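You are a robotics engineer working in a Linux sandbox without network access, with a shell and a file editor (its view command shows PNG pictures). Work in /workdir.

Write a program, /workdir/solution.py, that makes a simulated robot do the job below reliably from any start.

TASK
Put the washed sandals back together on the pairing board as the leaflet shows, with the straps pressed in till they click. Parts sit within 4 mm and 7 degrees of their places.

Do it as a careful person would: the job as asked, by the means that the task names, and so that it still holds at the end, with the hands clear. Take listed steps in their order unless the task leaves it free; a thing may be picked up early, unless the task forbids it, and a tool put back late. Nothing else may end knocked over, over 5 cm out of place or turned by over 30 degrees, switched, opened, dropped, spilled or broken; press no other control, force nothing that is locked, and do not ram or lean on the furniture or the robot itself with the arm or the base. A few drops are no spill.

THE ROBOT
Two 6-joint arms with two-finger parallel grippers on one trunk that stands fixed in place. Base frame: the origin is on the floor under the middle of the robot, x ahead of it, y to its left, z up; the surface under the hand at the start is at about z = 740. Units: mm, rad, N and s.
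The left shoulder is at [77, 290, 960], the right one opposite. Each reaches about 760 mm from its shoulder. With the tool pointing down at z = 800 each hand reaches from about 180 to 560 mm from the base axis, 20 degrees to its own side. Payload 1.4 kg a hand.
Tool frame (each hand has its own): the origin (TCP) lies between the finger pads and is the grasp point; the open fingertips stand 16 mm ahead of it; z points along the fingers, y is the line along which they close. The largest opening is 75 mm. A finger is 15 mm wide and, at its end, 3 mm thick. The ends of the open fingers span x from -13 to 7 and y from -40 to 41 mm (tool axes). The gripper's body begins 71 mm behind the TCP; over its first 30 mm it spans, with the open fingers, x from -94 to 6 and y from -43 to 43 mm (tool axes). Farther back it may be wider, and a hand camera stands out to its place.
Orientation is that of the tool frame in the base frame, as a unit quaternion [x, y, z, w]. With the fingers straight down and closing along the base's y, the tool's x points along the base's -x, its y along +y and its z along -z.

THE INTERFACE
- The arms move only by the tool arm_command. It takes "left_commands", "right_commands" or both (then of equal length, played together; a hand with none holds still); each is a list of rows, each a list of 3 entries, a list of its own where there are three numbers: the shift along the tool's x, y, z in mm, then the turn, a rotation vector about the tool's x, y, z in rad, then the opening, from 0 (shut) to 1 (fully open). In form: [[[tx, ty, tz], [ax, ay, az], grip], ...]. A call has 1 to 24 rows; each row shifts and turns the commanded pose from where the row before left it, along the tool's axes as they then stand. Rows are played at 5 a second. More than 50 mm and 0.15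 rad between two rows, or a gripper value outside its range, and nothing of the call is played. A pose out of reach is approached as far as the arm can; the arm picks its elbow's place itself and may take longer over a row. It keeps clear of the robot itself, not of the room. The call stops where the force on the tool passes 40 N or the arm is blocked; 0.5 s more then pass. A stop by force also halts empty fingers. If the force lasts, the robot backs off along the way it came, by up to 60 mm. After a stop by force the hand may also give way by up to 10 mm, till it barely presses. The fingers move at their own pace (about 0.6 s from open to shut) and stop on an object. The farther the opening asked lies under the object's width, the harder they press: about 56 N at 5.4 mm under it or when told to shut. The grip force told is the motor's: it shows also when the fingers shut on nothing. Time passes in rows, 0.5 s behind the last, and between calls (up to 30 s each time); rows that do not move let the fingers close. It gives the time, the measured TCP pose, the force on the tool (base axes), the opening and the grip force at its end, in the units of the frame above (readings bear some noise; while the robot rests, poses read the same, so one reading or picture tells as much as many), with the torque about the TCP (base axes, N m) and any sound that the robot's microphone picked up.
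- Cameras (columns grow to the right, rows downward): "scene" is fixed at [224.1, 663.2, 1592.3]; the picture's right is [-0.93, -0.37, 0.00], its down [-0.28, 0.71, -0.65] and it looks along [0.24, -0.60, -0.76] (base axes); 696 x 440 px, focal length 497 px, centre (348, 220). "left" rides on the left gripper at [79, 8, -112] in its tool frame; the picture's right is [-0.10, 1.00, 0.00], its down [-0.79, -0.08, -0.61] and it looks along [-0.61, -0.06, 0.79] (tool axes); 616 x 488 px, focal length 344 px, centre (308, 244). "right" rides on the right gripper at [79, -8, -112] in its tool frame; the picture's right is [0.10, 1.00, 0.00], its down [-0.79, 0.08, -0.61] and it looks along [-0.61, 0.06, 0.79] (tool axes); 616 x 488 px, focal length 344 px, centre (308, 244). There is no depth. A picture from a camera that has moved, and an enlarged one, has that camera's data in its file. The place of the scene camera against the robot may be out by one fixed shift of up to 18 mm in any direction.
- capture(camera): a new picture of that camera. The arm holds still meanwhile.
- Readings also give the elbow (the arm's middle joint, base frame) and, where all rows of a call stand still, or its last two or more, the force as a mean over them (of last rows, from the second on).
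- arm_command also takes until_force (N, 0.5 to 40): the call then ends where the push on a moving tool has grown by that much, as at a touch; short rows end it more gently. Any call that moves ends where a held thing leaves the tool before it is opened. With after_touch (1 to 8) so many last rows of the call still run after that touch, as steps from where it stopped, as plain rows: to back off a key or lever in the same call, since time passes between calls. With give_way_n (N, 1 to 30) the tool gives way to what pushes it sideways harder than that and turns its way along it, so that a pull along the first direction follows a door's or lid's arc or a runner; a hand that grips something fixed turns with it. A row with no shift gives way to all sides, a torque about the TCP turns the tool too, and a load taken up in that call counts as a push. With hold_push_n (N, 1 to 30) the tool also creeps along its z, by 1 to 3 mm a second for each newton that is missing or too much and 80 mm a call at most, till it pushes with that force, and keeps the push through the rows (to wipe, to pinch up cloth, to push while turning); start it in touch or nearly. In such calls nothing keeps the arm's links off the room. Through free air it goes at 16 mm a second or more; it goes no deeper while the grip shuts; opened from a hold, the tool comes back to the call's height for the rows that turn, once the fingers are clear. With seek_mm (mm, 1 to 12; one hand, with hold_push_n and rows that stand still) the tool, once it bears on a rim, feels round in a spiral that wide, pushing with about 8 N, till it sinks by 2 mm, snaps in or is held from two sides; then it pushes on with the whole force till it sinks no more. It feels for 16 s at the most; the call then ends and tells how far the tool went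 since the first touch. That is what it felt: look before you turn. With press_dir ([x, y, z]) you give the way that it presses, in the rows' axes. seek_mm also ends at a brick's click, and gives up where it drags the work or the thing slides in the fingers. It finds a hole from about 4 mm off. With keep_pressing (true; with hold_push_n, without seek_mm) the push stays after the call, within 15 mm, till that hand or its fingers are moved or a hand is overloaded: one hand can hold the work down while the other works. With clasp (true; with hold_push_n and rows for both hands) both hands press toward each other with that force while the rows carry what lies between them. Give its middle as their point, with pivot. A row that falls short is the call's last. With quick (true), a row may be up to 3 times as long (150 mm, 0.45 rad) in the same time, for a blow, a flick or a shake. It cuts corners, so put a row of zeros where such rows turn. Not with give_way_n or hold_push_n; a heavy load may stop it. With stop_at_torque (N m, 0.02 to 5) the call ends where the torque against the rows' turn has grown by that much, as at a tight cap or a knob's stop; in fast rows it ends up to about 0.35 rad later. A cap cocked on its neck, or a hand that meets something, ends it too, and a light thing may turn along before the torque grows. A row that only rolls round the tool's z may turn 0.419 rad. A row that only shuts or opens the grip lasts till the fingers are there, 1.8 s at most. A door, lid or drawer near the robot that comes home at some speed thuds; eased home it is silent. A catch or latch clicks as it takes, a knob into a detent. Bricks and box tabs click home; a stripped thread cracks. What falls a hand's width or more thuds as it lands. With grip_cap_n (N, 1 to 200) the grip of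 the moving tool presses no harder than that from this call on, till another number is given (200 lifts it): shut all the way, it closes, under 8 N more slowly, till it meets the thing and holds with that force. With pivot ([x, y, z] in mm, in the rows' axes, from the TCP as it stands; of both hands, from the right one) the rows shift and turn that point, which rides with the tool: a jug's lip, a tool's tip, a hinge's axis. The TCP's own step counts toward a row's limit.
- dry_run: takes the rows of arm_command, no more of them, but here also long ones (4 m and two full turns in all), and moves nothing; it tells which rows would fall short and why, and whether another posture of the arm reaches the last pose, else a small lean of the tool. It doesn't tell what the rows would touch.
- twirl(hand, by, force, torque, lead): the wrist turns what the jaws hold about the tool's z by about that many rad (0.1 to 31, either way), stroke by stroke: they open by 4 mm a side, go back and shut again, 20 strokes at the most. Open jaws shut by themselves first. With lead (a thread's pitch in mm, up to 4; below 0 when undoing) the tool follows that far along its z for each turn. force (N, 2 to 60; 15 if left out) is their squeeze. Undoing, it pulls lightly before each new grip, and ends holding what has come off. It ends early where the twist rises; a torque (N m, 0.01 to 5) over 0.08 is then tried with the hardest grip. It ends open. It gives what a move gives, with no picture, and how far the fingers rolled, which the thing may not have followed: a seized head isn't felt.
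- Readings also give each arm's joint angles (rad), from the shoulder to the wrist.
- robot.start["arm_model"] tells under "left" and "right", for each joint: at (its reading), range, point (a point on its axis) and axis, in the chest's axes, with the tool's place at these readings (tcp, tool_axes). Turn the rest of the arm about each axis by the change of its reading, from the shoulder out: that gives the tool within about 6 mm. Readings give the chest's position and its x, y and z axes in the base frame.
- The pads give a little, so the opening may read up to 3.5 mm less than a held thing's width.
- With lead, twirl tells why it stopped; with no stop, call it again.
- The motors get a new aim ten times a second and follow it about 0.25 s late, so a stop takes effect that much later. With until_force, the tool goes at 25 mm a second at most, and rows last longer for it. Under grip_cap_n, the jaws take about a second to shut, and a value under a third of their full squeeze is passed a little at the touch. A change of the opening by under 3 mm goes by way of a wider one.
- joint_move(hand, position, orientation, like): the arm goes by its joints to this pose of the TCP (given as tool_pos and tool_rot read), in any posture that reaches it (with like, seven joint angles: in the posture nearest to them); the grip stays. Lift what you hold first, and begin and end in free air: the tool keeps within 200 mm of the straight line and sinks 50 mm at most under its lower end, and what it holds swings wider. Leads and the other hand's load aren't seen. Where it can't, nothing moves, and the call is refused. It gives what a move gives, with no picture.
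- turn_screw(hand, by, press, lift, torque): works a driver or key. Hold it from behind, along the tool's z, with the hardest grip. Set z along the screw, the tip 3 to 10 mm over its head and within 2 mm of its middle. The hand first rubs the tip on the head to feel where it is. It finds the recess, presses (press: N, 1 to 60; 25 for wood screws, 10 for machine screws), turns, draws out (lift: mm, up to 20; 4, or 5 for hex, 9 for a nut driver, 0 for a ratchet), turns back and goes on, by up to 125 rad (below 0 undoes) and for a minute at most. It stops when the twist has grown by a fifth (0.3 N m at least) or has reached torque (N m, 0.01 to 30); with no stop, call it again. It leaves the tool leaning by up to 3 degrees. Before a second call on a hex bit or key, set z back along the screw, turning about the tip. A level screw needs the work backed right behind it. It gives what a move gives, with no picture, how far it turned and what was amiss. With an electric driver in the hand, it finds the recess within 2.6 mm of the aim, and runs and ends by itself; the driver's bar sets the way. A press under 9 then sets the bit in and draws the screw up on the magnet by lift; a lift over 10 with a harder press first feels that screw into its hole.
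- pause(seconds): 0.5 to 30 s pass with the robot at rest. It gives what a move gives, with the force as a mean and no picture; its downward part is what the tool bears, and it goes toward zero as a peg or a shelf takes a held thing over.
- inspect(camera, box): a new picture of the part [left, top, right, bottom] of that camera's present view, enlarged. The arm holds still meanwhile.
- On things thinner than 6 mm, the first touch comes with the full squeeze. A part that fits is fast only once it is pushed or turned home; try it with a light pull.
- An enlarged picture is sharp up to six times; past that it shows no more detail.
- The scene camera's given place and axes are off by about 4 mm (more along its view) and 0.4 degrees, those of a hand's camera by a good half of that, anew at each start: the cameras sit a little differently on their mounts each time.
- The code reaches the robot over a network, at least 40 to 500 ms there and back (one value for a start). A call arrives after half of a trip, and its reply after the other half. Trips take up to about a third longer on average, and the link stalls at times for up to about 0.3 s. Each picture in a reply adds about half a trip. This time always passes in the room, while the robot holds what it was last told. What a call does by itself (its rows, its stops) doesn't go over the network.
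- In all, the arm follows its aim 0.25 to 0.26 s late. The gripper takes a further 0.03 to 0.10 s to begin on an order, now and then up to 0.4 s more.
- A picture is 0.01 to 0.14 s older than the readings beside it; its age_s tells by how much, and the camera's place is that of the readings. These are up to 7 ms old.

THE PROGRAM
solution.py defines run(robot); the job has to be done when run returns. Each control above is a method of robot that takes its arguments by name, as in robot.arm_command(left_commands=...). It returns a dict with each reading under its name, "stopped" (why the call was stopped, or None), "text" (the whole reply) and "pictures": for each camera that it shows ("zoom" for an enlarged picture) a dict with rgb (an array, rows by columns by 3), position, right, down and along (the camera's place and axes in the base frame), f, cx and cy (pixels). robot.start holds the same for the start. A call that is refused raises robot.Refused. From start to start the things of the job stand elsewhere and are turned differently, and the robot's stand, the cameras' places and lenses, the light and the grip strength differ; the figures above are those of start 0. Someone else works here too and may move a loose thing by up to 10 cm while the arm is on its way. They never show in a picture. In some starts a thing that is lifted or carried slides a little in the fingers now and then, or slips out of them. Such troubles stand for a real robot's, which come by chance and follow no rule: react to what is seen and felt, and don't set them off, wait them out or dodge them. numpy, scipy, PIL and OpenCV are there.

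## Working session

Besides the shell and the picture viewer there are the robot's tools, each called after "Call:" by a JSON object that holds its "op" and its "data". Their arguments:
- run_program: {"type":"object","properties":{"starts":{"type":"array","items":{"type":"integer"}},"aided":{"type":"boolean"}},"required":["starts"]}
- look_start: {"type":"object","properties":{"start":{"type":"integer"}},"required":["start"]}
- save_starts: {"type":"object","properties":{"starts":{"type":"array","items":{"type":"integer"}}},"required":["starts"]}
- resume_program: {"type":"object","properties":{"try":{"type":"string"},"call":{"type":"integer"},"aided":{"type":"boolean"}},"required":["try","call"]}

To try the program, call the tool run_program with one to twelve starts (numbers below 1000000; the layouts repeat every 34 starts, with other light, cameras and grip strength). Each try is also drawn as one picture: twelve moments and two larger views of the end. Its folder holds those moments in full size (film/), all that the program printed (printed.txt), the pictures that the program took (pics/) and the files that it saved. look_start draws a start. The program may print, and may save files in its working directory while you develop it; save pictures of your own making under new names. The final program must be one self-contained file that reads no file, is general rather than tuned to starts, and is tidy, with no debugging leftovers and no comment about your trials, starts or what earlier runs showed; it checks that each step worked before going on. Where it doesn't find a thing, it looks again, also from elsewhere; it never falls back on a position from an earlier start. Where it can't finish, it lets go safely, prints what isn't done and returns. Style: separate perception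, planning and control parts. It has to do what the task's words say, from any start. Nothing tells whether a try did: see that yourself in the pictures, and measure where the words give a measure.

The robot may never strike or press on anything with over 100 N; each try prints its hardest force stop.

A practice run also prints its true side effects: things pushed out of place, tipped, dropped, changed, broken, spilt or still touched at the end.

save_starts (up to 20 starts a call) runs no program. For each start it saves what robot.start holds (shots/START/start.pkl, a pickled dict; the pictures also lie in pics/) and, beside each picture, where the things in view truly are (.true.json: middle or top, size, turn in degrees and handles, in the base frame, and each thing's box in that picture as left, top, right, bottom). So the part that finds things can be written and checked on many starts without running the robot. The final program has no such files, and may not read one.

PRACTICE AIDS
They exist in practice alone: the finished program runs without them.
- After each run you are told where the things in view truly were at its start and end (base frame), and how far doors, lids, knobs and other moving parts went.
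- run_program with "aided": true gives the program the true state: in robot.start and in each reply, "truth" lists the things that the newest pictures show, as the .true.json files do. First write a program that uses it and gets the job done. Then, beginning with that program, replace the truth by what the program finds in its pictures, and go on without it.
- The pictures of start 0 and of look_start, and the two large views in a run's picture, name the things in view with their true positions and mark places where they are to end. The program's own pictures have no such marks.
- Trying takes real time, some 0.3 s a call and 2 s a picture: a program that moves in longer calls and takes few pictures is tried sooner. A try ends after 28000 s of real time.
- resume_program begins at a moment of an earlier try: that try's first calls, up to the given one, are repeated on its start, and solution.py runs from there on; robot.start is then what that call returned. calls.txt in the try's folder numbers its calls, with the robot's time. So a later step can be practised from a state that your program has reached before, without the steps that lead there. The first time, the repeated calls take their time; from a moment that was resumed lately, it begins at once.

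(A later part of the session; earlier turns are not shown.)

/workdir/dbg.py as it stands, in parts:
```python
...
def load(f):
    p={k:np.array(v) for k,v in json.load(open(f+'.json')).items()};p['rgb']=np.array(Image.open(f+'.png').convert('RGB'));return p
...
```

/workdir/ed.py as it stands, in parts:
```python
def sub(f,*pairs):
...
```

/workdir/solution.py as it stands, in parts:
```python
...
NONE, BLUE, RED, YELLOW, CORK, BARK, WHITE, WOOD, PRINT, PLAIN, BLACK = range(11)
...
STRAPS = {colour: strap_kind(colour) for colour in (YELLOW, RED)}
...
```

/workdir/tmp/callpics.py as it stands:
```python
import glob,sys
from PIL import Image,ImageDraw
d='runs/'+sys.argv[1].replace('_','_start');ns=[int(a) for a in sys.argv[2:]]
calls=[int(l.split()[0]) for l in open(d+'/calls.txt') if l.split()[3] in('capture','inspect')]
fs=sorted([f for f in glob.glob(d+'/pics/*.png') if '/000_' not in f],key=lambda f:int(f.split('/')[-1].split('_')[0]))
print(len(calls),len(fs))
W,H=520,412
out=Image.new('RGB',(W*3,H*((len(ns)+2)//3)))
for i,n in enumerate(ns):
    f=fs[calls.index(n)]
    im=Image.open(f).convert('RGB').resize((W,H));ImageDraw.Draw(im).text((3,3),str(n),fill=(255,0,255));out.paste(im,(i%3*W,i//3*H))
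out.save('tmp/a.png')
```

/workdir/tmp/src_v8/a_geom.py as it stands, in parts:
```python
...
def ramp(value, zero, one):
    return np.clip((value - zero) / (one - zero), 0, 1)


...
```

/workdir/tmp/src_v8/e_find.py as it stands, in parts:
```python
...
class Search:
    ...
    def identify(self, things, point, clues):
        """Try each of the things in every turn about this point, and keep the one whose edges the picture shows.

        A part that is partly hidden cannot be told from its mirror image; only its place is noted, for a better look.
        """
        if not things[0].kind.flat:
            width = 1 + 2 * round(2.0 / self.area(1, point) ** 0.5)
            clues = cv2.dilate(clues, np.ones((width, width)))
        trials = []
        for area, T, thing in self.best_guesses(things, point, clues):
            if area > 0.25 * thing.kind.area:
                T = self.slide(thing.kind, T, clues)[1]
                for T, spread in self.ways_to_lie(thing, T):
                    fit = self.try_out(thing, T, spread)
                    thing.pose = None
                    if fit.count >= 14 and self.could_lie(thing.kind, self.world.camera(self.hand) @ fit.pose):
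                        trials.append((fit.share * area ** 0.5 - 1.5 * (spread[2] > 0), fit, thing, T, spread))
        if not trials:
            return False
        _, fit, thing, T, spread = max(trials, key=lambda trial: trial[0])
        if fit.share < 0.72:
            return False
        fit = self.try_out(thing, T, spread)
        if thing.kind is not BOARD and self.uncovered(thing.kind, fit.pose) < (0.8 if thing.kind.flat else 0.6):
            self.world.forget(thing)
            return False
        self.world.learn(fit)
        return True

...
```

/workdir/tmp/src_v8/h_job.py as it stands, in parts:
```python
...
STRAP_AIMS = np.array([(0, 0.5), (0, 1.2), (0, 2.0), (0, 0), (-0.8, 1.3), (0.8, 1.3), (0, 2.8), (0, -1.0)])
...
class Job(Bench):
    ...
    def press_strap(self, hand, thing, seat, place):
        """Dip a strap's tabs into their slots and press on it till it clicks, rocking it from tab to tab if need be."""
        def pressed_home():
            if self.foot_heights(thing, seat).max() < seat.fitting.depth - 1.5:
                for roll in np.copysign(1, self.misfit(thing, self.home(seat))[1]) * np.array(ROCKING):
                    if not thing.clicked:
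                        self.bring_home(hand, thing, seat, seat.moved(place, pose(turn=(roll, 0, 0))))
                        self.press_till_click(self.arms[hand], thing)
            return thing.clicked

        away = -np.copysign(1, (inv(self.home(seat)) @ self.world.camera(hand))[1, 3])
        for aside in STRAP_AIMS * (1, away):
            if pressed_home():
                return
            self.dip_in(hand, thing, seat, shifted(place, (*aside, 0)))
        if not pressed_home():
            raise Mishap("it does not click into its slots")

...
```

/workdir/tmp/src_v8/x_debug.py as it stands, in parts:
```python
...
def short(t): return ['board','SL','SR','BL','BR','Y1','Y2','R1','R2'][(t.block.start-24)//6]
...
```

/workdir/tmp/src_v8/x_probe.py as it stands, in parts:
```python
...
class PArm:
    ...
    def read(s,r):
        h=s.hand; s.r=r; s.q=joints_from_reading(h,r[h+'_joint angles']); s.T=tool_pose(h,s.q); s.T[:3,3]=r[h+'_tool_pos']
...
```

```bash
cd /workdir && cat > tmp/e4.py <<'E'
from ed import sub
sub('h_', '''# the camera, the way in which a picture tells least.
''','''# the camera: the tall one is seen so flatly from behind that it tends to fall short.
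''',
'''STRAP_AIMS = np.array([(0, 0.5), (0, 1.2), (0, 2.0), (0, 0), (-0.8, 1.3), (0.8, 1.3), (0, 2.8), (0, -1.0)])
''','''STRAP_AIMS = {YELLOW: np.array([(0, 0), (0, 0), (0, 0.9), (0, -0.9), (0.9, 0.4), (-0.9, 0.4), (0, 1.8), (0, -1.8)]),
              RED: np.array([(0, 0.5), (0, 1.2), (0, 2.0), (0, 0), (-0.8, 1.3), (0.8, 1.3), (0, 2.8), (0, -1.0)])}
''')
E
PYTHONPATH=. python3 tmp/e4.py && sed -i 's/\btrials\b/matches/g; s/lambda trial: trial\[0\]/lambda match: match[0]/' src/e_find.py && grep -n "matches" src/[a-h]_*.py | cut -c1-110; ./mk.sh && python3 -c "import solution" && awk 'length>125' solution.py | wc -l; md5sum solution.py; cp solution.py tmp/final_v4.py; cp -r src tmp/src_v9
```

```text
src/e_find.py:150:        matches = []
src/e_find.py:158:                        matches.append((fit.share * area ** 0.5 - 1.5 * (spread[2] > 0), fit
src/e_find.py:159:        if not matches:
src/e_find.py:161:        _, fit, thing, T, spread = max(matches, key=lambda match: match[0])
0
d758d0531eba1ce32ebd2b10beec3baf  solution.py
```

```bash
cd /workdir && sed -i 's/for aside in STRAP_AIMS \* (1, away):/for aside in STRAP_AIMS[thing.kind.hue] * (1, away):/' src/h_job.py && ./mk.sh && grep -n "STRAP_AIMS" solution.py | cut -c1-100 && python3 -c "
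import solution as S
for k in S.STRAPS.values(): print((S.STRAP_AIMS[k.hue]*(1,-1.0)).shape)"; md5sum solution.py; cp solution.py tmp/final_v4.py; cp src/* tmp/src_v9/ 2>/dev/null
```

```text
1709:STRAP_AIMS = {YELLOW: np.array([(0, 0), (0, 0), (0, 0.9), (0, -0.9), (0.9, 0.4), (-0.9, 0.4), (
1961:        for aside in STRAP_AIMS[thing.kind.hue] * (1, away):
(8, 2)
(8, 2)
4be0ab95ed7500e3a178d437c5129e05  solution.py
```

Call:
{"op": "run_program", "data": {"starts": [3011,4127,5243,6359,7475,8591,9707,10823,11939,13055,14171,15287]}}

```text
start 3011: the program ran to its end; ended at 655 s after 280 calls; force stops 0; side effects: none; picture: runs/036_start3011/film.png
truly, at the start (base frame, mm): left sandal sole middle [426.0, 148.0, 748.0], turned -8.0 degrees; left cork footbed middle [417.0, -514.0, 747.0], turned -118.0 degrees; right sandal sole middle [511.0, -310.0, 748.0], turned 7.0 degrees; right cork footbed middle [403.0, 360.0, 747.0], turned -81.0 degrees; yellow toe strap middle [338.0, 27.0, 764.0], turned -18.0 degrees; red instep strap middle [644.0, 164.0, 772.0], turned -34.0 degrees; yellow toe strap middle [358.0, -144.0, 764.0], turned 32.0 degrees; red instep strap middle [340.0, -334.0, 772.0], turned -25.0 degrees; leaflet middle [725.0, -110.0, 883.0], turned -90.0 degrees
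truly, at the end (base frame, mm): left sandal sole middle [510.0, -43.0, 760.0], turned 0.0 degrees; left cork footbed middle [511.0, -43.0, 769.0], turned -1.0 degrees; right sandal sole middle [508.0, -157.0, 760.0], turned 0.0 degrees; right cork footbed middle [508.0, -158.0, 769.0], turned 0.0 degrees; yellow toe strap middle [550.0, -43.0, 782.0], turned 0.0 degrees; red instep strap middle [491.0, -43.0, 790.0], turned 0.0 degrees; yellow toe strap middle [549.0, -157.0, 782.0], turned -180.0 degrees; red instep strap middle [490.0, -157.0, 790.0], turned 180.0 degrees; red scrap tray middle [490.0, 550.0, 752.0], turned -90.0 degrees; steel sieve middle [395.0, -735.0, 748.0], turned -90.0 degrees; red drain bung middle [492.0, -735.0, 760.0], turned -90.0 degrees; wooden draining board middle [540.0, -735.0, 748.0], turned -90.0 degrees
left footbed: it is not where it was seen before
Both sandals are together.

start 4127: the program ran to its end; ended at 616 s after 293 calls; force stops 0; side effects: none; picture: runs/036_start4127/film.png
truly, at the start (base frame, mm): left sandal sole middle [461.0, 265.0, 748.0], turned -2.0 degrees; left cork footbed middle [461.0, -384.0, 747.0], turned 20.0 degrees; right sandal sole middle [438.0, -200.0, 748.0], turned -14.0 degrees; right cork footbed middle [494.0, 413.0, 747.0], turned -176.0 degrees; yellow toe strap middle [344.0, 152.0, 764.0], turned -53.0 degrees; red instep strap middle [644.0, 322.0, 772.0], turned 105.0 degrees; yellow toe strap middle [351.0, -97.0, 764.0], turned 85.0 degrees; red instep strap middle [669.0, -221.0, 772.0], turned -4.0 degrees; red scrap tray middle [490.0, 700.0, 752.0], turned -90.0 degrees
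truly, at the end (base frame, mm): left sandal sole middle [508.0, 108.0, 760.0], turned 0.0 degrees; left cork footbed middle [508.0, 107.0, 769.0], turned 0.0 degrees; right sandal sole middle [508.0, -8.0, 760.0], turned 0.0 degrees; right cork footbed middle [507.0, -8.0, 769.0], turned 0.0 degrees; yellow toe strap middle [549.0, 108.0, 782.0], turned -180.0 degrees; red instep strap middle [490.0, 108.0, 790.0], turned 0.0 degrees; yellow toe strap middle [549.0, -9.0, 782.0], turned 180.0 degrees; red instep strap middle [490.0, -8.0, 790.0], turned -1.0 degrees; steel sieve middle [395.0, -585.0, 748.0], turned -90.0 degrees; red drain bung middle [492.0, -585.0, 760.0], turned -90.0 degrees; wooden draining board middle [540.0, -585.0, 748.0], turned -90.0 degrees; blue roller brush middle [573.0, -585.0, 771.0], turned -90.0 degrees; red scrap tray middle [490.0, 700.0, 752.0], turned -90.0 degrees
left sole: it is not between the fingers
left footbed: the right arm did not get there: stopped in row 10 (right hand): the held thing left the tool; the commanded pose is now the measured one
Both sandals are together.

start 5243: the program ran to its end; ended at 643 s after 324 calls; force stops 0; side effects: none; picture: runs/036_start5243/film.png
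truly, at the start (base frame, mm): left sandal sole middle [486.0, 164.0, 748.0], turned -3.0 degrees; left cork footbed middle [506.0, -457.0, 747.0], turned -145.0 degrees; right sandal sole middle [570.0, -248.0, 748.0], turned 27.0 degrees; right cork footbed middle [453.0, 387.0, 747.0], turned -129.0 degrees; yellow toe strap middle [440.0, 70.0, 754.0], turned 140.0 degrees; red instep strap middle [622.0, 324.0, 772.0], turned 131.0 degrees; yellow toe strap middle [390.0, -161.0, 764.0], turned 38.0 degrees; red instep strap middle [715.0, -370.0, 772.0], turned 99.0 degrees; red scrap tray middle [540.0, 600.0, 752.0], turned -90.0 degrees; steel sieve middle [445.0, -685.0, 748.0], turned -90.0 degrees
truly, at the end (base frame, mm): left sandal sole middle [559.0, 9.0, 760.0], turned 0.0 degrees; left cork footbed middle [559.0, 8.0, 769.0], turned 0.0 degrees; right sandal sole middle [559.0, -109.0, 760.0], turned 0.0 degrees; right cork footbed middle [558.0, -109.0, 769.0], turned 0.0 degrees; yellow toe strap middle [600.0, -109.0, 782.0], turned 0.0 degrees; red instep strap middle [541.0, 9.0, 790.0], turned 0.0 degrees; yellow toe strap middle [600.0, 9.0, 782.0], turned -180.0 degrees; red instep strap middle [541.0, -109.0, 790.0], turned 179.0 degrees; steel sieve middle [445.0, -685.0, 748.0], turned -90.0 degrees; red scrap tray middle [540.0, 600.0, 752.0], turned -90.0 degrees; red drain bung middle [542.0, -685.0, 760.0], turned -90.0 degrees
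Both sandals are together.

start 6359: the program ran to its end; ended at 701 s after 367 calls; force stops 0; side effects: none; picture: runs/036_start6359/film.png
truly, at the start (base frame, mm): left sandal sole middle [563.0, 183.0, 748.0], turned -1.0 degrees; left cork footbed middle [543.0, -475.0, 747.0], turned 169.0 degrees; right sandal sole middle [517.0, -303.0, 748.0], turned 5.0 degrees; right cork footbed middle [532.0, 395.0, 747.0], turned 6.0 degrees; yellow toe strap middle [395.0, -30.0, 764.0], turned -34.0 degrees; red instep strap middle [716.0, 299.0, 772.0], turned -105.0 degrees; yellow toe strap middle [408.0, -182.0, 764.0], turned 174.0 degrees; red instep strap middle [677.0, -351.0, 772.0], turned -91.0 degrees; red scrap tray middle [540.0, 600.0, 752.0], turned -90.0 degrees
truly, at the end (base frame, mm): left sandal sole middle [558.0, 8.0, 760.0], turned 0.0 degrees; left cork footbed middle [559.0, 7.0, 769.0], turned 0.0 degrees; right sandal sole middle [560.0, -109.0, 760.0], turned 1.0 degrees; right cork footbed middle [560.0, -108.0, 769.0], turned 1.0 degrees; yellow toe strap middle [599.0, 8.0, 782.0], turned 0.0 degrees; red instep strap middle [540.0, 8.0, 790.0], turned -179.0 degrees; yellow toe strap middle [601.0, -108.0, 782.0], turned -178.0 degrees; red instep strap middle [542.0, -109.0, 790.0], turned 1.0 degrees; steel sieve middle [445.0, -685.0, 748.0], turned -90.0 degrees; red scrap tray middle [540.0, 600.0, 752.0], turned -90.0 degrees; red drain bung middle [542.0, -685.0, 760.0], turned -90.0 degrees
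left footbed: it is not between the fingers
right footbed: it has slid too far in the fingers
right footbed: it is not seen in the fingers
left instep strap: it is not where it was seen before
left instep strap: it is not where it was seen before
Both sandals are together.

start 7475: the program ran to its end; ended at 741 s after 356 calls; force stops 0; side effects: none; picture: runs/036_start7475/film.png
truly, at the start (base frame, mm): left sandal sole middle [498.0, 270.0, 748.0], turned -3.0 degrees; left cork footbed middle [501.0, -379.0, 747.0], turned 112.0 degrees; right sandal sole middle [475.0, -154.0, 748.0], turned -7.0 degrees; right cork footbed middle [531.0, 418.0, 747.0], turned -149.0 degrees; yellow toe strap middle [380.0, 97.0, 764.0], turned 8.0 degrees; red instep strap middle [643.0, 246.0, 772.0], turned -154.0 degrees; yellow toe strap middle [390.0, -11.0, 764.0], turned -10.0 degrees; red instep strap middle [744.0, -289.0, 772.0], turned 55.0 degrees; steel sieve middle [445.0, -585.0, 748.0], turned -90.0 degrees; red drain bung middle [542.0, -585.0, 760.0], turned -90.0 degrees; wooden draining board middle [590.0, -585.0, 748.0], turned -90.0 degrees; blue roller brush middle [623.0, -585.0, 771.0], turned -90.0 degrees
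truly, at the end (base frame, mm): left sandal sole middle [559.0, 108.0, 760.0], turned 0.0 degrees; left cork footbed middle [558.0, 108.0, 769.0], turned 0.0 degrees; right sandal sole middle [558.0, -10.0, 760.0], turned 0.0 degrees; right cork footbed middle [559.0, -10.0, 769.0], turned 0.0 degrees; yellow toe strap middle [600.0, 107.0, 782.0], turned -1.0 degrees; red instep strap middle [541.0, 108.0, 790.0], turned 180.0 degrees; yellow toe strap middle [599.0, -10.0, 782.0], turned 0.0 degrees; red instep strap middle [540.0, -10.0, 790.0], turned 180.0 degrees; steel sieve middle [445.0, -585.0, 748.0], turned -90.0 degrees; red drain bung middle [542.0, -585.0, 760.0], turned -90.0 degrees; wooden draining board middle [590.0, -585.0, 748.0], turned -90.0 degrees; red scrap tray middle [540.0, 700.0, 752.0], turned -90.0 degrees; blue roller brush middle [623.0, -585.0, 771.0], turned -90.0 degrees
Both sandals are together.

start 8591: the program ran to its end; ended at 673 s after 345 calls; force stops 0; side effects: none; picture: runs/036_start8591/film.png
truly, at the start (base frame, mm): left sandal sole middle [548.0, 266.0, 748.0], turned -14.0 degrees; left cork footbed middle [442.0, -390.0, 747.0], turned 98.0 degrees; right sandal sole middle [454.0, -176.0, 748.0], turned 0.0 degrees; right cork footbed middle [465.0, 441.0, 747.0], turned 29.0 degrees; yellow toe strap middle [393.0, 81.0, 764.0], turned 160.0 degrees; red instep strap middle [624.0, 452.0, 772.0], turned -80.0 degrees; yellow toe strap middle [415.0, -50.0, 764.0], turned -11.0 degrees; red instep strap middle [639.0, -337.0, 772.0], turned 123.0 degrees; steel sieve middle [445.0, -585.0, 748.0], turned -90.0 degrees; red drain bung middle [542.0, -585.0, 760.0],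 turned -90.0 degrees; leaflet middle [769.0, 50.0, 883.0], turned -90.0 degrees; wooden draining board middle [590.0, -585.0, 748.0], turned -90.0 degrees; blue roller brush middle [623.0, -585.0, 771.0], turned -90.0 degrees
truly, at the end (base frame, mm): left sandal sole middle [558.0, 108.0, 760.0], turned 0.0 degrees; left cork footbed middle [559.0, 108.0, 769.0], turned 1.0 degrees; right sandal sole middle [560.0, -10.0, 760.0], turned 0.0 degrees; right cork footbed middle [559.0, -9.0, 769.0], turned 0.0 degrees; yellow toe strap middle [599.0, 108.0, 782.0], turned -180.0 degrees; red instep strap middle [540.0, 108.0, 790.0], turned -180.0 degrees; yellow toe strap middle [600.0, -10.0, 782.0], turned 1.0 degrees; red instep strap middle [541.0, -10.0, 790.0], turned 180.0 degrees; steel sieve middle [445.0, -585.0, 748.0], turned -90.0 degrees; red drain bung middle [542.0, -585.0, 760.0], turned -90.0 degrees; wooden draining board middle [590.0, -585.0, 748.0], turned -90.0 degrees; red scrap tray middle [540.0, 700.0, 752.0], turned -90.0 degrees; blue roller brush middle [623.0, -585.0, 771.0], turned -90.0 degrees
left sole: the left arm did not get there: stopped in row 9 (left hand): the held thing left the tool; the commanded pose is now the measured one
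right sole: the right arm did not get there: stopped in row 10 (right hand): the held thing left the tool; the commanded pose is now the measured one
left footbed: the left arm did not get there: stopped in row 10 (left hand): the held thing left the tool; the commanded pose is now the measured one
Both sandals are together.

start 9707: the program ran to its end; ended at 581 s after 295 calls; force stops 0; side effects: none; picture: runs/036_start9707/film.png
truly, at the start (base frame, mm): left sandal sole middle [436.0, 187.0, 748.0], turned 176.0 degrees; left cork footbed middle [330.0, -362.0, 747.0], turned -67.0 degrees; right sandal sole middle [518.0, -281.0, 748.0], turned -166.0 degrees; right cork footbed middle [328.0, 393.0, 747.0], turned -113.0 degrees; yellow toe strap middle [290.0, 36.0, 764.0], turned 11.0 degrees; red instep strap middle [605.0, 336.0, 772.0], turned -66.0 degrees; yellow toe strap middle [292.0, -89.0, 764.0], turned 146.0 degrees; red instep strap middle [482.0, -494.0, 772.0], turned 99.0 degrees; red scrap tray middle [440.0, 600.0, 752.0], turned -90.0 degrees; leaflet middle [672.0, 55.0, 883.0], turned -90.0 degrees; leaflet middle [669.0, 600.0, 883.0], turned -90.0 degrees
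truly, at the end (base frame, mm): left sandal sole middle [458.0, 7.0, 760.0], turned 1.0 degrees; left cork footbed middle [459.0, 6.0, 769.0], turned 1.0 degrees; right sandal sole middle [459.0, -108.0, 760.0], turned 0.0 degrees; right cork footbed middle [459.0, -109.0, 769.0], turned 0.0 degrees; yellow toe strap middle [499.0, 8.0, 782.0], turned 1.0 degrees; red instep strap middle [440.0, 7.0, 790.0], turned -179.0 degrees; yellow toe strap middle [500.0, -108.0, 782.0], turned -180.0 degrees; red instep strap middle [441.0, -108.0, 790.0], turned 180.0 degrees; red scrap tray middle [440.0, 600.0, 752.0], turned -90.0 degrees; steel sieve middle [345.0, -685.0, 748.0], turned -90.0 degrees; red drain bung middle [442.0, -685.0, 760.0], turned -90.0 degrees; wooden draining board middle [490.0, -685.0, 748.0], turned -90.0 degrees; blue roller brush middle [523.0, -685.0, 771.0], turned -90.0 degrees; leaflet middle [669.0, 600.0, 883.0], turned -90.0 degrees
Both sandals are together.

start 10823: the program ran to its end; ended at 536 s after 276 calls; force stops 0; side effects: none; picture: runs/036_start10823/film.png
truly, at the start (base frame, mm): left sandal sole middle [474.0, 256.0, 748.0], turned 173.0 degrees; left cork footbed middle [410.0, -398.0, 747.0], turned -74.0 degrees; right sandal sole middle [515.0, -183.0, 748.0], turned -10.0 degrees; right cork footbed middle [494.0, 493.0, 747.0], turned 106.0 degrees; yellow toe strap middle [356.0, -156.0, 764.0], turned 3.0 degrees; red instep strap middle [645.0, 406.0, 772.0], turned -148.0 degrees; yellow toe strap middle [343.0, 54.0, 764.0], turned 24.0 degrees; red instep strap middle [567.0, -328.0, 772.0], turned 36.0 degrees; red scrap tray middle [490.0, 700.0, 752.0], turned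 -90.0 degrees
truly, at the end (base frame, mm): left sandal sole middle [509.0, 108.0, 760.0], turned 0.0 degrees; left cork footbed middle [509.0, 108.0, 769.0], turned -1.0 degrees; right sandal sole middle [509.0, -6.0, 760.0], turned 0.0 degrees; right cork footbed middle [509.0, -6.0, 769.0], turned 0.0 degrees; yellow toe strap middle [550.0, -6.0, 782.0], turned 1.0 degrees; red instep strap middle [491.0, 108.0, 790.0], turned -180.0 degrees; yellow toe strap middle [550.0, 108.0, 782.0], turned -180.0 degrees; red instep strap middle [491.0, -6.0, 790.0], turned 180.0 degrees; steel sieve middle [395.0, -585.0, 748.0], turned -90.0 degrees; red drain bung middle [492.0, -585.0, 760.0], turned -90.0 degrees; wooden draining board middle [540.0, -585.0, 748.0], turned -90.0 degrees; blue roller brush middle [573.0, -585.0, 771.0], turned -90.0 degrees; red scrap tray middle [490.0, 700.0, 752.0], turned -90.0 degrees
Both sandals are together.

start 11939: the program ran to its end; ended at 818 s after 366 calls; force stops 0; side effects: none; picture: runs/036_start11939/film.png
truly, at the start (base frame, mm): left sandal sole middle [531.0, 239.0, 748.0], turned -6.0 degrees; left cork footbed middle [541.0, -352.0, 747.0], turned 165.0 degrees; right sandal sole middle [560.0, -209.0, 748.0], turned 6.0 degrees; right cork footbed middle [570.0, 452.0, 747.0], turned -130.0 degrees; yellow toe strap middle [418.0, 97.0, 764.0], turned -1.0 degrees; red instep strap middle [754.0, 377.0, 772.0], turned 142.0 degrees; yellow toe strap middle [415.0, -12.0, 765.0], turned -22.0 degrees; red instep strap middle [766.0, -285.0, 772.0], turned 129.0 degrees; red scrap tray middle [540.0, 650.0, 752.0], turned -90.0 degrees
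truly, at the end (base frame, mm): left sandal sole middle [560.0, 57.0, 760.0], turned 0.0 degrees; left cork footbed middle [559.0, 57.0, 769.0], turned 0.0 degrees; right sandal sole middle [558.0, -57.0, 760.0], turned 0.0 degrees; right cork footbed middle [558.0, -57.0, 769.0], turned 0.0 degrees; yellow toe strap middle [601.0, 57.0, 782.0], turned 0.0 degrees; red instep strap middle [542.0, 56.0, 790.0], turned 1.0 degrees; yellow toe strap middle [599.0, -57.0, 782.0], turned 0.0 degrees; red instep strap middle [540.0, -58.0, 790.0], turned 0.0 degrees; steel sieve middle [445.0, -635.0, 748.0], turned -90.0 degrees; red drain bung middle [542.0, -635.0, 760.0], turned -90.0 degrees; red scrap tray middle [540.0, 650.0, 752.0], turned -90.0 degrees; wooden draining board middle [590.0, -635.0, 748.0], turned -90.0 degrees; blue roller brush middle [623.0, -635.0, 771.0], turned -90.0 degrees
right instep strap: the right arm did not get there: stopped in row 8 (right hand): the held thing left the tool; the commanded pose is now the measured one
Both sandals are together.

start 13055: the program ran to its end; ended at 566 s after 293 calls; force stops 0; side effects: none; picture: runs/036_start13055/film.png
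truly, at the start (base frame, mm): left sandal sole middle [364.0, 276.0, 748.0], turned -7.0 degrees; left cork footbed middle [408.0, -392.0, 747.0], turned 9.0 degrees; right sandal sole middle [438.0, -182.0, 748.0], turned 14.0 degrees; right cork footbed middle [376.0, 461.0, 747.0], turned 31.0 degrees; yellow toe strap middle [325.0, 130.0, 764.0], turned 178.0 degrees; red instep strap middle [627.0, 369.0, 772.0], turned -167.0 degrees; yellow toe strap middle [276.0, 8.0, 764.0], turned 3.0 degrees; red instep strap middle [673.0, -210.0, 772.0], turned -170.0 degrees; steel sieve middle [345.0, -585.0, 748.0], turned -90.0 degrees; red drain bung middle [442.0, -585.0, 760.0], turned -90.0 degrees; wooden draining board middle [490.0, -585.0, 748.0], turned -90.0 degrees; leaflet middle [672.0, 99.0, 883.0], turned -91.0 degrees; blue roller brush middle [523.0, -585.0, 771.0], turned -90.0 degrees; leaflet middle [668.0, -590.0, 883.0], turned -90.0 degrees
truly, at the end (base frame, mm): left sandal sole middle [457.0, 108.0, 760.0], turned -1.0 degrees; left cork footbed middle [458.0, 108.0, 769.0], turned 0.0 degrees; right sandal sole middle [460.0, -7.0, 760.0], turned 0.0 degrees; right cork footbed middle [460.0, -7.0, 769.0], turned 0.0 degrees; yellow toe strap middle [498.0, 107.0, 782.0], turned 179.0 degrees; red instep strap middle [439.0, 108.0, 790.0], turned 179.0 degrees; yellow toe strap middle [501.0, -7.0, 782.0], turned 0.0 degrees; red instep strap middle [442.0, -7.0, 790.0], turned 0.0 degrees; steel sieve middle [345.0, -585.0, 748.0], turned -90.0 degrees; red drain bung middle [442.0, -585.0, 760.0], turned -90.0 degrees; wooden draining board middle [490.0, -585.0, 748.0], turned -90.0 degrees; blue roller brush middle [523.0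, -585.0, 771.0], turned -90.0 degrees; leaflet middle [668.0, -590.0, 883.0], turned -90.0 degrees
Both sandals are together.

start 14171: the program ran to its end; ended at 479 s after 258 calls; force stops 0; side effects: none; picture: runs/036_start14171/film.png
truly, at the start (base frame, mm): left sandal sole middle [430.0, 275.0, 748.0], turned 0.0 degrees; left cork footbed middle [364.0, -368.0, 747.0], turned -154.0 degrees; right sandal sole middle [445.0, -169.0, 748.0], turned -16.0 degrees; right cork footbed middle [426.0, 481.0, 747.0], turned -91.0 degrees; yellow toe strap middle [297.0, 83.0, 764.0], turned 46.0 degrees; red instep strap middle [277.0, 235.0, 772.0], turned -136.0 degrees; yellow toe strap middle [301.0, -55.0, 764.0], turned 8.0 degrees; red instep strap middle [510.0, -299.0, 772.0], turned -18.0 degrees; leaflet middle [670.0, 64.0, 883.0], turned -90.0 degrees
truly, at the end (base frame, mm): left sandal sole middle [458.0, 109.0, 760.0], turned -1.0 degrees; left cork footbed middle [459.0, 108.0, 769.0], turned -1.0 degrees; right sandal sole middle [459.0, -7.0, 760.0], turned 0.0 degrees; right cork footbed middle [459.0, -6.0, 769.0], turned 0.0 degrees; yellow toe strap middle [499.0, 108.0, 782.0], turned -1.0 degrees; red instep strap middle [440.0, 109.0, 790.0], turned 179.0 degrees; yellow toe strap middle [500.0, -7.0, 782.0], turned 0.0 degrees; red instep strap middle [441.0, -7.0, 790.0], turned 0.0 degrees; steel sieve middle [345.0, -585.0, 748.0], turned -90.0 degrees; red drain bung middle [442.0, -585.0, 760.0], turned -90.0 degrees; wooden draining board middle [490.0, -585.0, 748.0], turned -90.0 degrees; blue roller brush middle [523.0, -585.0, 771.0], turned -90.0 degrees; red scrap tray middle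 [440.0, 700.0, 752.0], turned -90.0 degrees; leaflet middle [668.0, -590.0, 883.0], turned -90.0 degrees
Both sandals are together.

start 15287: the program ran to its end; ended at 1008 s after 465 calls; force stops 0; side effects: toe right on the floor; picture: runs/036_start15287/film.png
truly, at the start (base frame, mm): left sandal sole middle [458.0, 173.0, 748.0], turned 8.0 degrees; left cork footbed middle [438.0, -521.0, 747.0], turned 150.0 degrees; right sandal sole middle [469.0, -299.0, 748.0], turned 89.0 degrees; right cork footbed middle [490.0, 385.0, 747.0], turned 20.0 degrees; yellow toe strap middle [357.0, -13.0, 764.0], turned -4.0 degrees; red instep strap middle [690.0, 290.0, 772.0], turned -24.0 degrees; yellow toe strap middle [348.0, -306.0, 764.0], turned -176.0 degrees; red instep strap middle [642.0, -362.0, 772.0], turned 178.0 degrees; leaflet middle [719.0, -64.0, 883.0], turned -90.0 degrees
truly, at the end (base frame, mm): left sandal sole middle [507.0, 8.0, 760.0], turned 1.0 degrees; left cork footbed middle [508.0, 8.0, 769.0], turned 1.0 degrees; right sandal sole middle [510.0, -109.0, 760.0], turned 0.0 degrees; right cork footbed middle [509.0, -109.0, 769.0], turned 0.0 degrees; yellow toe strap middle [548.0, 8.0, 782.0], turned 0.0 degrees; yellow toe strap middle [-32.0, -439.0, 14.0], turned -58.0 degrees; red instep strap middle [642.0, -362.0, 772.0], turned 178.0 degrees; steel sieve middle [395.0, -685.0, 748.0], turned -90.0 degrees; red scrap tray middle [490.0, 600.0, 752.0], turned -90.0 degrees; red drain bung middle [492.0, -685.0, 760.0], turned -90.0 degrees; wooden draining board middle [540.0, -685.0, 748.0], turned -90.0 degrees; blue roller brush middle [573.0, -685.0, 771.0], turned -90.0 degrees
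left sole: the left arm did not get there: stopped in row 9 (left hand): the held thing left the tool; the commanded pose is now the measured one
right toe strap: the right arm did not get there: stopped in row 9 (right hand): the held thing left the tool; the commanded pose is now the measured one
right toe strap: it was not found
right toe strap: it was not found
Not done: right toe strap, left instep strap, right instep strap
```

```bash
cd /workdir && awk '$2>395 && $2<560' runs/036_start15287/calls.txt | awk '{printf "%s:%.1f%s ",$1,$2,substr($4,1,1)}' | grep -o ".\{200\}j [0-9:.]*j.\{150\}"; ls runs/036_start15287/film | tr '\n' ' '
```

```text
00_0s.png 01_52s.png 02_78s.png 03_122s.png 04_158s.png 05_234s.png 06_299s.png 07_428s.png 08_537s.png 09_749s.png 10_883s.png 11_1008s.png 
```

```bash
cd /workdir && grep -n joint_move runs/036_start15287/calls.txt | tr '\n' ' '; n=$(grep joint_move runs/036_start15287/calls.txt | tail -1 | cut -d' ' -f1); sed -n "$((n-12)),$((n+9))p" runs/036_start15287/calls.txt | tr '\n' ';'
```

```text
1:1 0.8 s joint_move 2:2 1.6 s joint_move 27:27 63.6 s joint_move 28:28 64.4 s joint_move 198:198 360.5 s joint_move 199:199 361.3 s joint_move 187 339.8 s arm_command;188 341.7 s arm_command;189 347.4 s arm_command;190 349.0 s arm_command;191 349.1 s capture;192 352.7 s arm_command;193 352.8 s capture;194 354.2 s arm_command;195 357.0 s arm_command;196 357.0 s capture;197 359.8 s arm_command;198 360.5 s joint_move;199 361.3 s joint_move;200 362.5 s arm_command;201 363.6 s arm_command;202 366.0 s arm_command;203 367.2 s arm_command;204 372.0 s arm_command;205 372.1 s capture;206 377.0 s arm_command;207 377.1 s capture;208 383.0 s arm_command;
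```

```bash
cd /workdir && python3 tmp/callpics.py 036_15287 193 196 205; python3 - <<'E'
import glob,json
d='runs/036_start15287'
calls=[int(l.split()[0]) for l in open(d+'/calls.txt') if l.split()[3] in('capture','inspect')]
fs=sorted([f for f in glob.glob(d+'/pics/*.png') if '/000_' not in f],key=lambda f:int(f.split('/')[-1].split('_')[0]))
for n in 193,196:
    try: print(json.load(open(fs[calls.index(n)][:-4]+'.json'))['position'])
    except Exception as e: print(e)
E
```

```text
178 178
[389.2, -354.0, 911.6]
[388.1, -353.4, 955.5]
```

View /workdir/tmp/a.png

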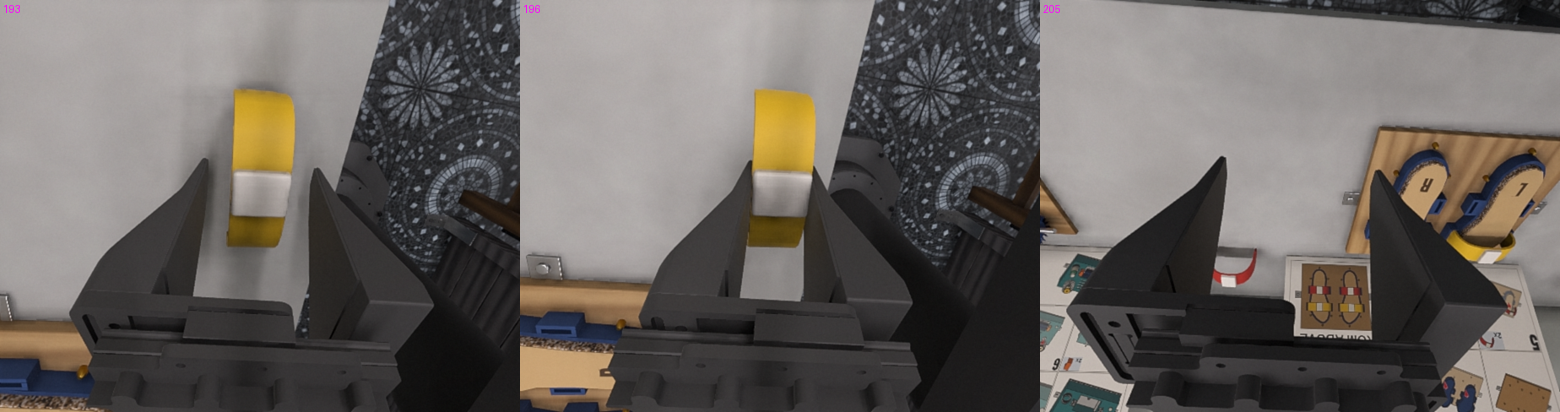

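```bash
cd /workdir && cat > tmp/drops.py <<'E'
import glob,re,numpy as np,os
tot=0;kinds={}
for d in sorted(glob.glob('runs/0*')):
    if not (os.path.exists(d+'/log.txt') and os.path.exists(d+'/moves.txt')): continue
    L=open(d+'/log.txt').read().split('\n');M=open(d+'/moves.txt').read().split('\n');tot+=1
    for i,l in enumerate(L):
        if ' PICK ' in l: cur=l
        if ('TOLD' in l and 'left the tool' in l) or 'FORCED drop' in l:
            w=cur.split()[2];t=float(l.split()[0]);f='FORCED' in l
            if not f: kinds[w[0]]=kinds.get(w[0],0)+1
            if w[0] not in 'YR': continue
            m=[x for x in M if x and abs(float(x.split()[0])-t-0.5)<2.6]
            xyz=re.search(r'xyz \[(.*?)\]',m[-1])[1].split() if m else '?'
            fo=next((re.sub(' +',' ',x.split('found')[1])[:45] for x in L[i:] if 'found '+w[0] in x),'never')
            print(d[5:].replace('start',''),'F' if f else re.search(r'row \d+',l)[0],re.search('from (\S+)',cur)[1],'at',*[int(float(v)) for v in xyz],'->',fo)
print(tot,kinds)
E
python3 -W ignore tmp/drops.py
```

```text
028_104 F 330,124,19 at 500 162 849 ->  Y2 [488. 152.5 787.6] yaw -6 tilt 75 share 0
028_104 F 482,488,8 at 455 253 909 ->  R1 [698.8 323.3 771.6] yaw 97 tilt 0 share 0
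028_113 F 350,61,26 at 398 78 862 ->  Y2 [365.6 86.6 769.9] yaw 85 tilt 8 share 0.
028_113 F 643,422,33 at 503 119 906 ->  R2 [620.3 190.6 752.4] yaw -134 tilt 98 shar
028_117 F 349,27,92 at 450 59 864 ->  Y2 [374.9 3.7 767.3] yaw -144 tilt 162 share
028_117 F 724,241,-2 at 515 171 860 ->  R2 [532. 168.4 771.6] yaw 15 tilt 0 share 0.
028_118 F 413,68,36 at 551 36 864 ->  Y2 [543.8 137.9 754. ] yaw 20 tilt 90 share 
028_118 F 442,406,28 at 543 19 876 ->  R2 [502.8 143.4 754. ] yaw 147 tilt 90 share
028_121 F 341,21,160 at 499 0 874 -> never
028_128 F 352,194,-9 at 532 78 854 ->  Y1 [354.1 31.8 763.6] yaw 159 tilt 0 share 0
028_132 F 363,444,58 at 533 178 868 ->  Y2 [422.9 277.2 754. ] yaw -44 tilt 90 share
028_135 F 326,127,-3 at 498 108 849 ->  Y1 [485.4 103.2 786.3] yaw -176 tilt 55 shar
028_135 F 631,362,13 at 484 178 906 ->  R1 [ 672.1 -220.2 771.6] yaw 9 tilt 0 share 
029_104 F 328,125,19 at 473 142 862 ->  Y2 [440.4 107.1 779.1] yaw 146 tilt 123 shar
029_104 F 481,488,8 at 444 216 884 ->  R1 [556. 401.5 771.6] yaw 0 tilt 180 share 0
029_117 F 350,28,92 at 473 56 862 ->  Y2 [396.4 56.4 764.5] yaw 131 tilt 10 share 
029_117 F 726,242,-2 at 545 207 863 ->  R2 [554.6 190.2 771.6] yaw 150 tilt 0 share 
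029_121 F 340,22,161 at 497 3 874 ->  Y2 [361.9 57.5 763.6] yaw -90 tilt 180 share
029_121 F 651,147,144 at 420 81 866 ->  R1 [415.8 66.6 771.6] yaw 120 tilt 0 share 0
029_128 F 352,194,-9 at 535 79 857 ->  Y1 [317.3 434.2 754. ] yaw 176 tilt 90 share
029_128 F 735,291,118 at 591 196 895 ->  R1 [542.1 419.3 754. ] yaw 130 tilt 90 share
029_132 F 362,444,58 at 540 176 865 ->  Y2 [453.9 274.1 763.6] yaw 0 tilt 180 share 
029_132 F 501,553,151 at 477 303 883 -> never
029_134 F 335,98,160 at 463 34 881 ->  Y2 [440.1 156.2 754. ] yaw 54 tilt 90 share 
029_134 F 715,276,-1 at 464 123 879 ->  R1 [459.9 140.4 771.6] yaw 121 tilt 0 share 
63 {'B': 10, 'S': 9}
```

```bash
cd /workdir && awk '$2>225 && $2<420' runs/036_start6359/calls.txt | awk '{if ($4=="arm_command") printf "."; else printf "%s%s ",$1,substr($4,1,1)}'
```

```text
.112i .114i ....119c 120i ...124c .126c ..129c ..132c .134i .136i .138i .140i ..143i ..146i .......154c .156c .158c ..161c ..164c .166i .......174c ..177c 178i 179i ..182c .184c .186c ..189c ..192c .194i .196i .198i ....203c 204i ....209c 
```

```bash
cd /workdir && sed -i 's/W,H=520,412/W,H=400,317/' tmp/callpics.py && python3 tmp/callpics.py 036_6359 129 140 146 161 164 166
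```

```text
139 139
```

View /workdir/tmp/a.png

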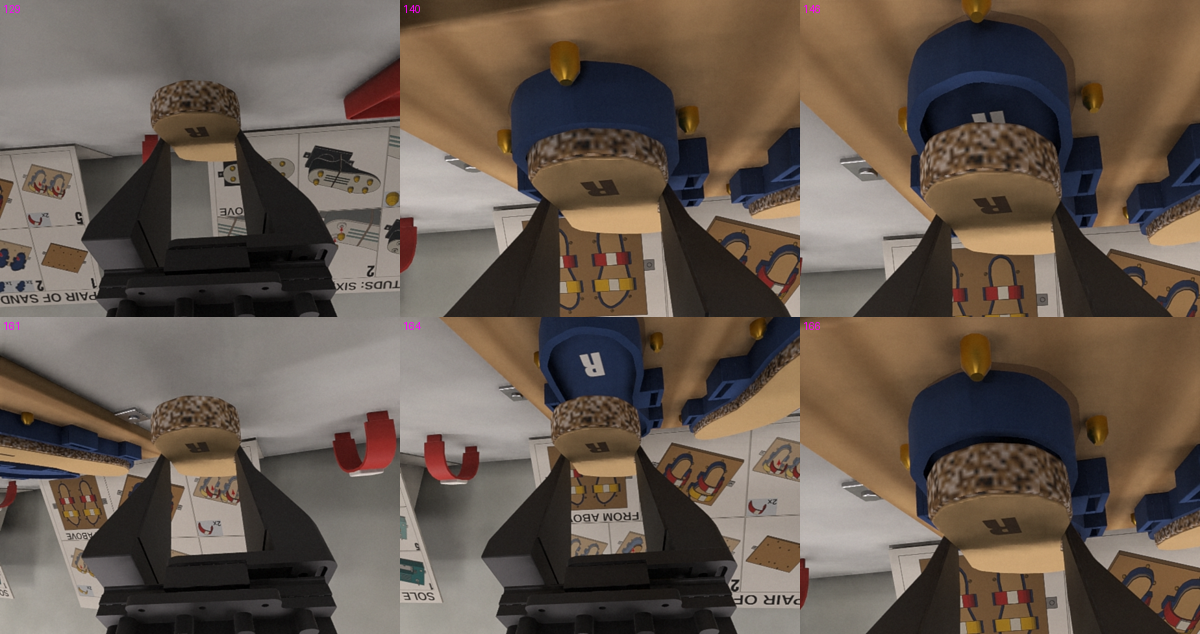

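```bash
cd /workdir && python3 - <<'E'
import glob,re,collections
S=collections.defaultdict(list)
for d in sum([glob.glob('runs/%s*'%a) for a in ('025','026','027','028','029','030','031','033','034','035')],[]):
    for l in open(d+'/log.txt'):
        m=re.search(r'PICK (\w)\w .*lean (\S+)',l)
        if m: cur=(m[1],5*round(abs(float(m[2]))/5))
        if 'PUT_IN' in l and cur[0] in 'SB': S[cur].append(l.split()[4] if l.split()[3]=='True' else 'FAIL'*5)
for k in sorted(S):
    if k[1]>=25: print(k,len(S[k]),'mean len %.1f'%(sum(map(len,S[k]))/len(S[k])),S[k][:6] if k[1]>=40 else '')
E
```

```text
('B', 25) 21 mean len 7.8 
('B', 30) 45 mean len 6.2 
('B', 35) 31 mean len 6.8 
('B', 40) 12 mean len 6.1 ['sssDPD', 'ssssDPD', 'ssDPD', 'ssDPDbPD', 'ssDPD', 'ssDPDbPD']
('B', 45) 3 mean len 6.3 ['sDPD', 'ssssDPD', 'ssDPDbPD']
('S', 25) 18 mean len 5.9 
('S', 30) 4 mean len 6.2 
('S', 35) 2 mean len 4.5 
```

```bash
cd /workdir && grep -n "^def ramp" -A3 src/a_geom.py && cat > tmp/e5.py <<'E'
from ed import sub
sub('f_', 'cost + 2 * lean ** 2)', 'cost + 2 * lean ** 2 + 3 * ramp(lean, 0.7, 0.8))')
E
PYTHONPATH=. python3 tmp/e5.py && ./mk.sh && python3 -c "import solution" && awk 'length>125' solution.py | wc -l; md5sum solution.py; cp solution.py tmp/final_v5.py; diff tmp/final_v4.py solution.py
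```

```text
81:def ramp(value, zero, one):
82-    return np.clip((value - zero) / (one - zero), 0, 1)
83-
84-
0
f49ea609215f651bdbbcc1fc2781b2f8  solution.py
1014c1014
<                 yield Grasp(T, np.mean(left - right), cost + 2 * lean ** 2)
---
>                 yield Grasp(T, np.mean(left - right), cost + 2 * lean ** 2 + 3 * ramp(lean, 0.7, 0.8))
```

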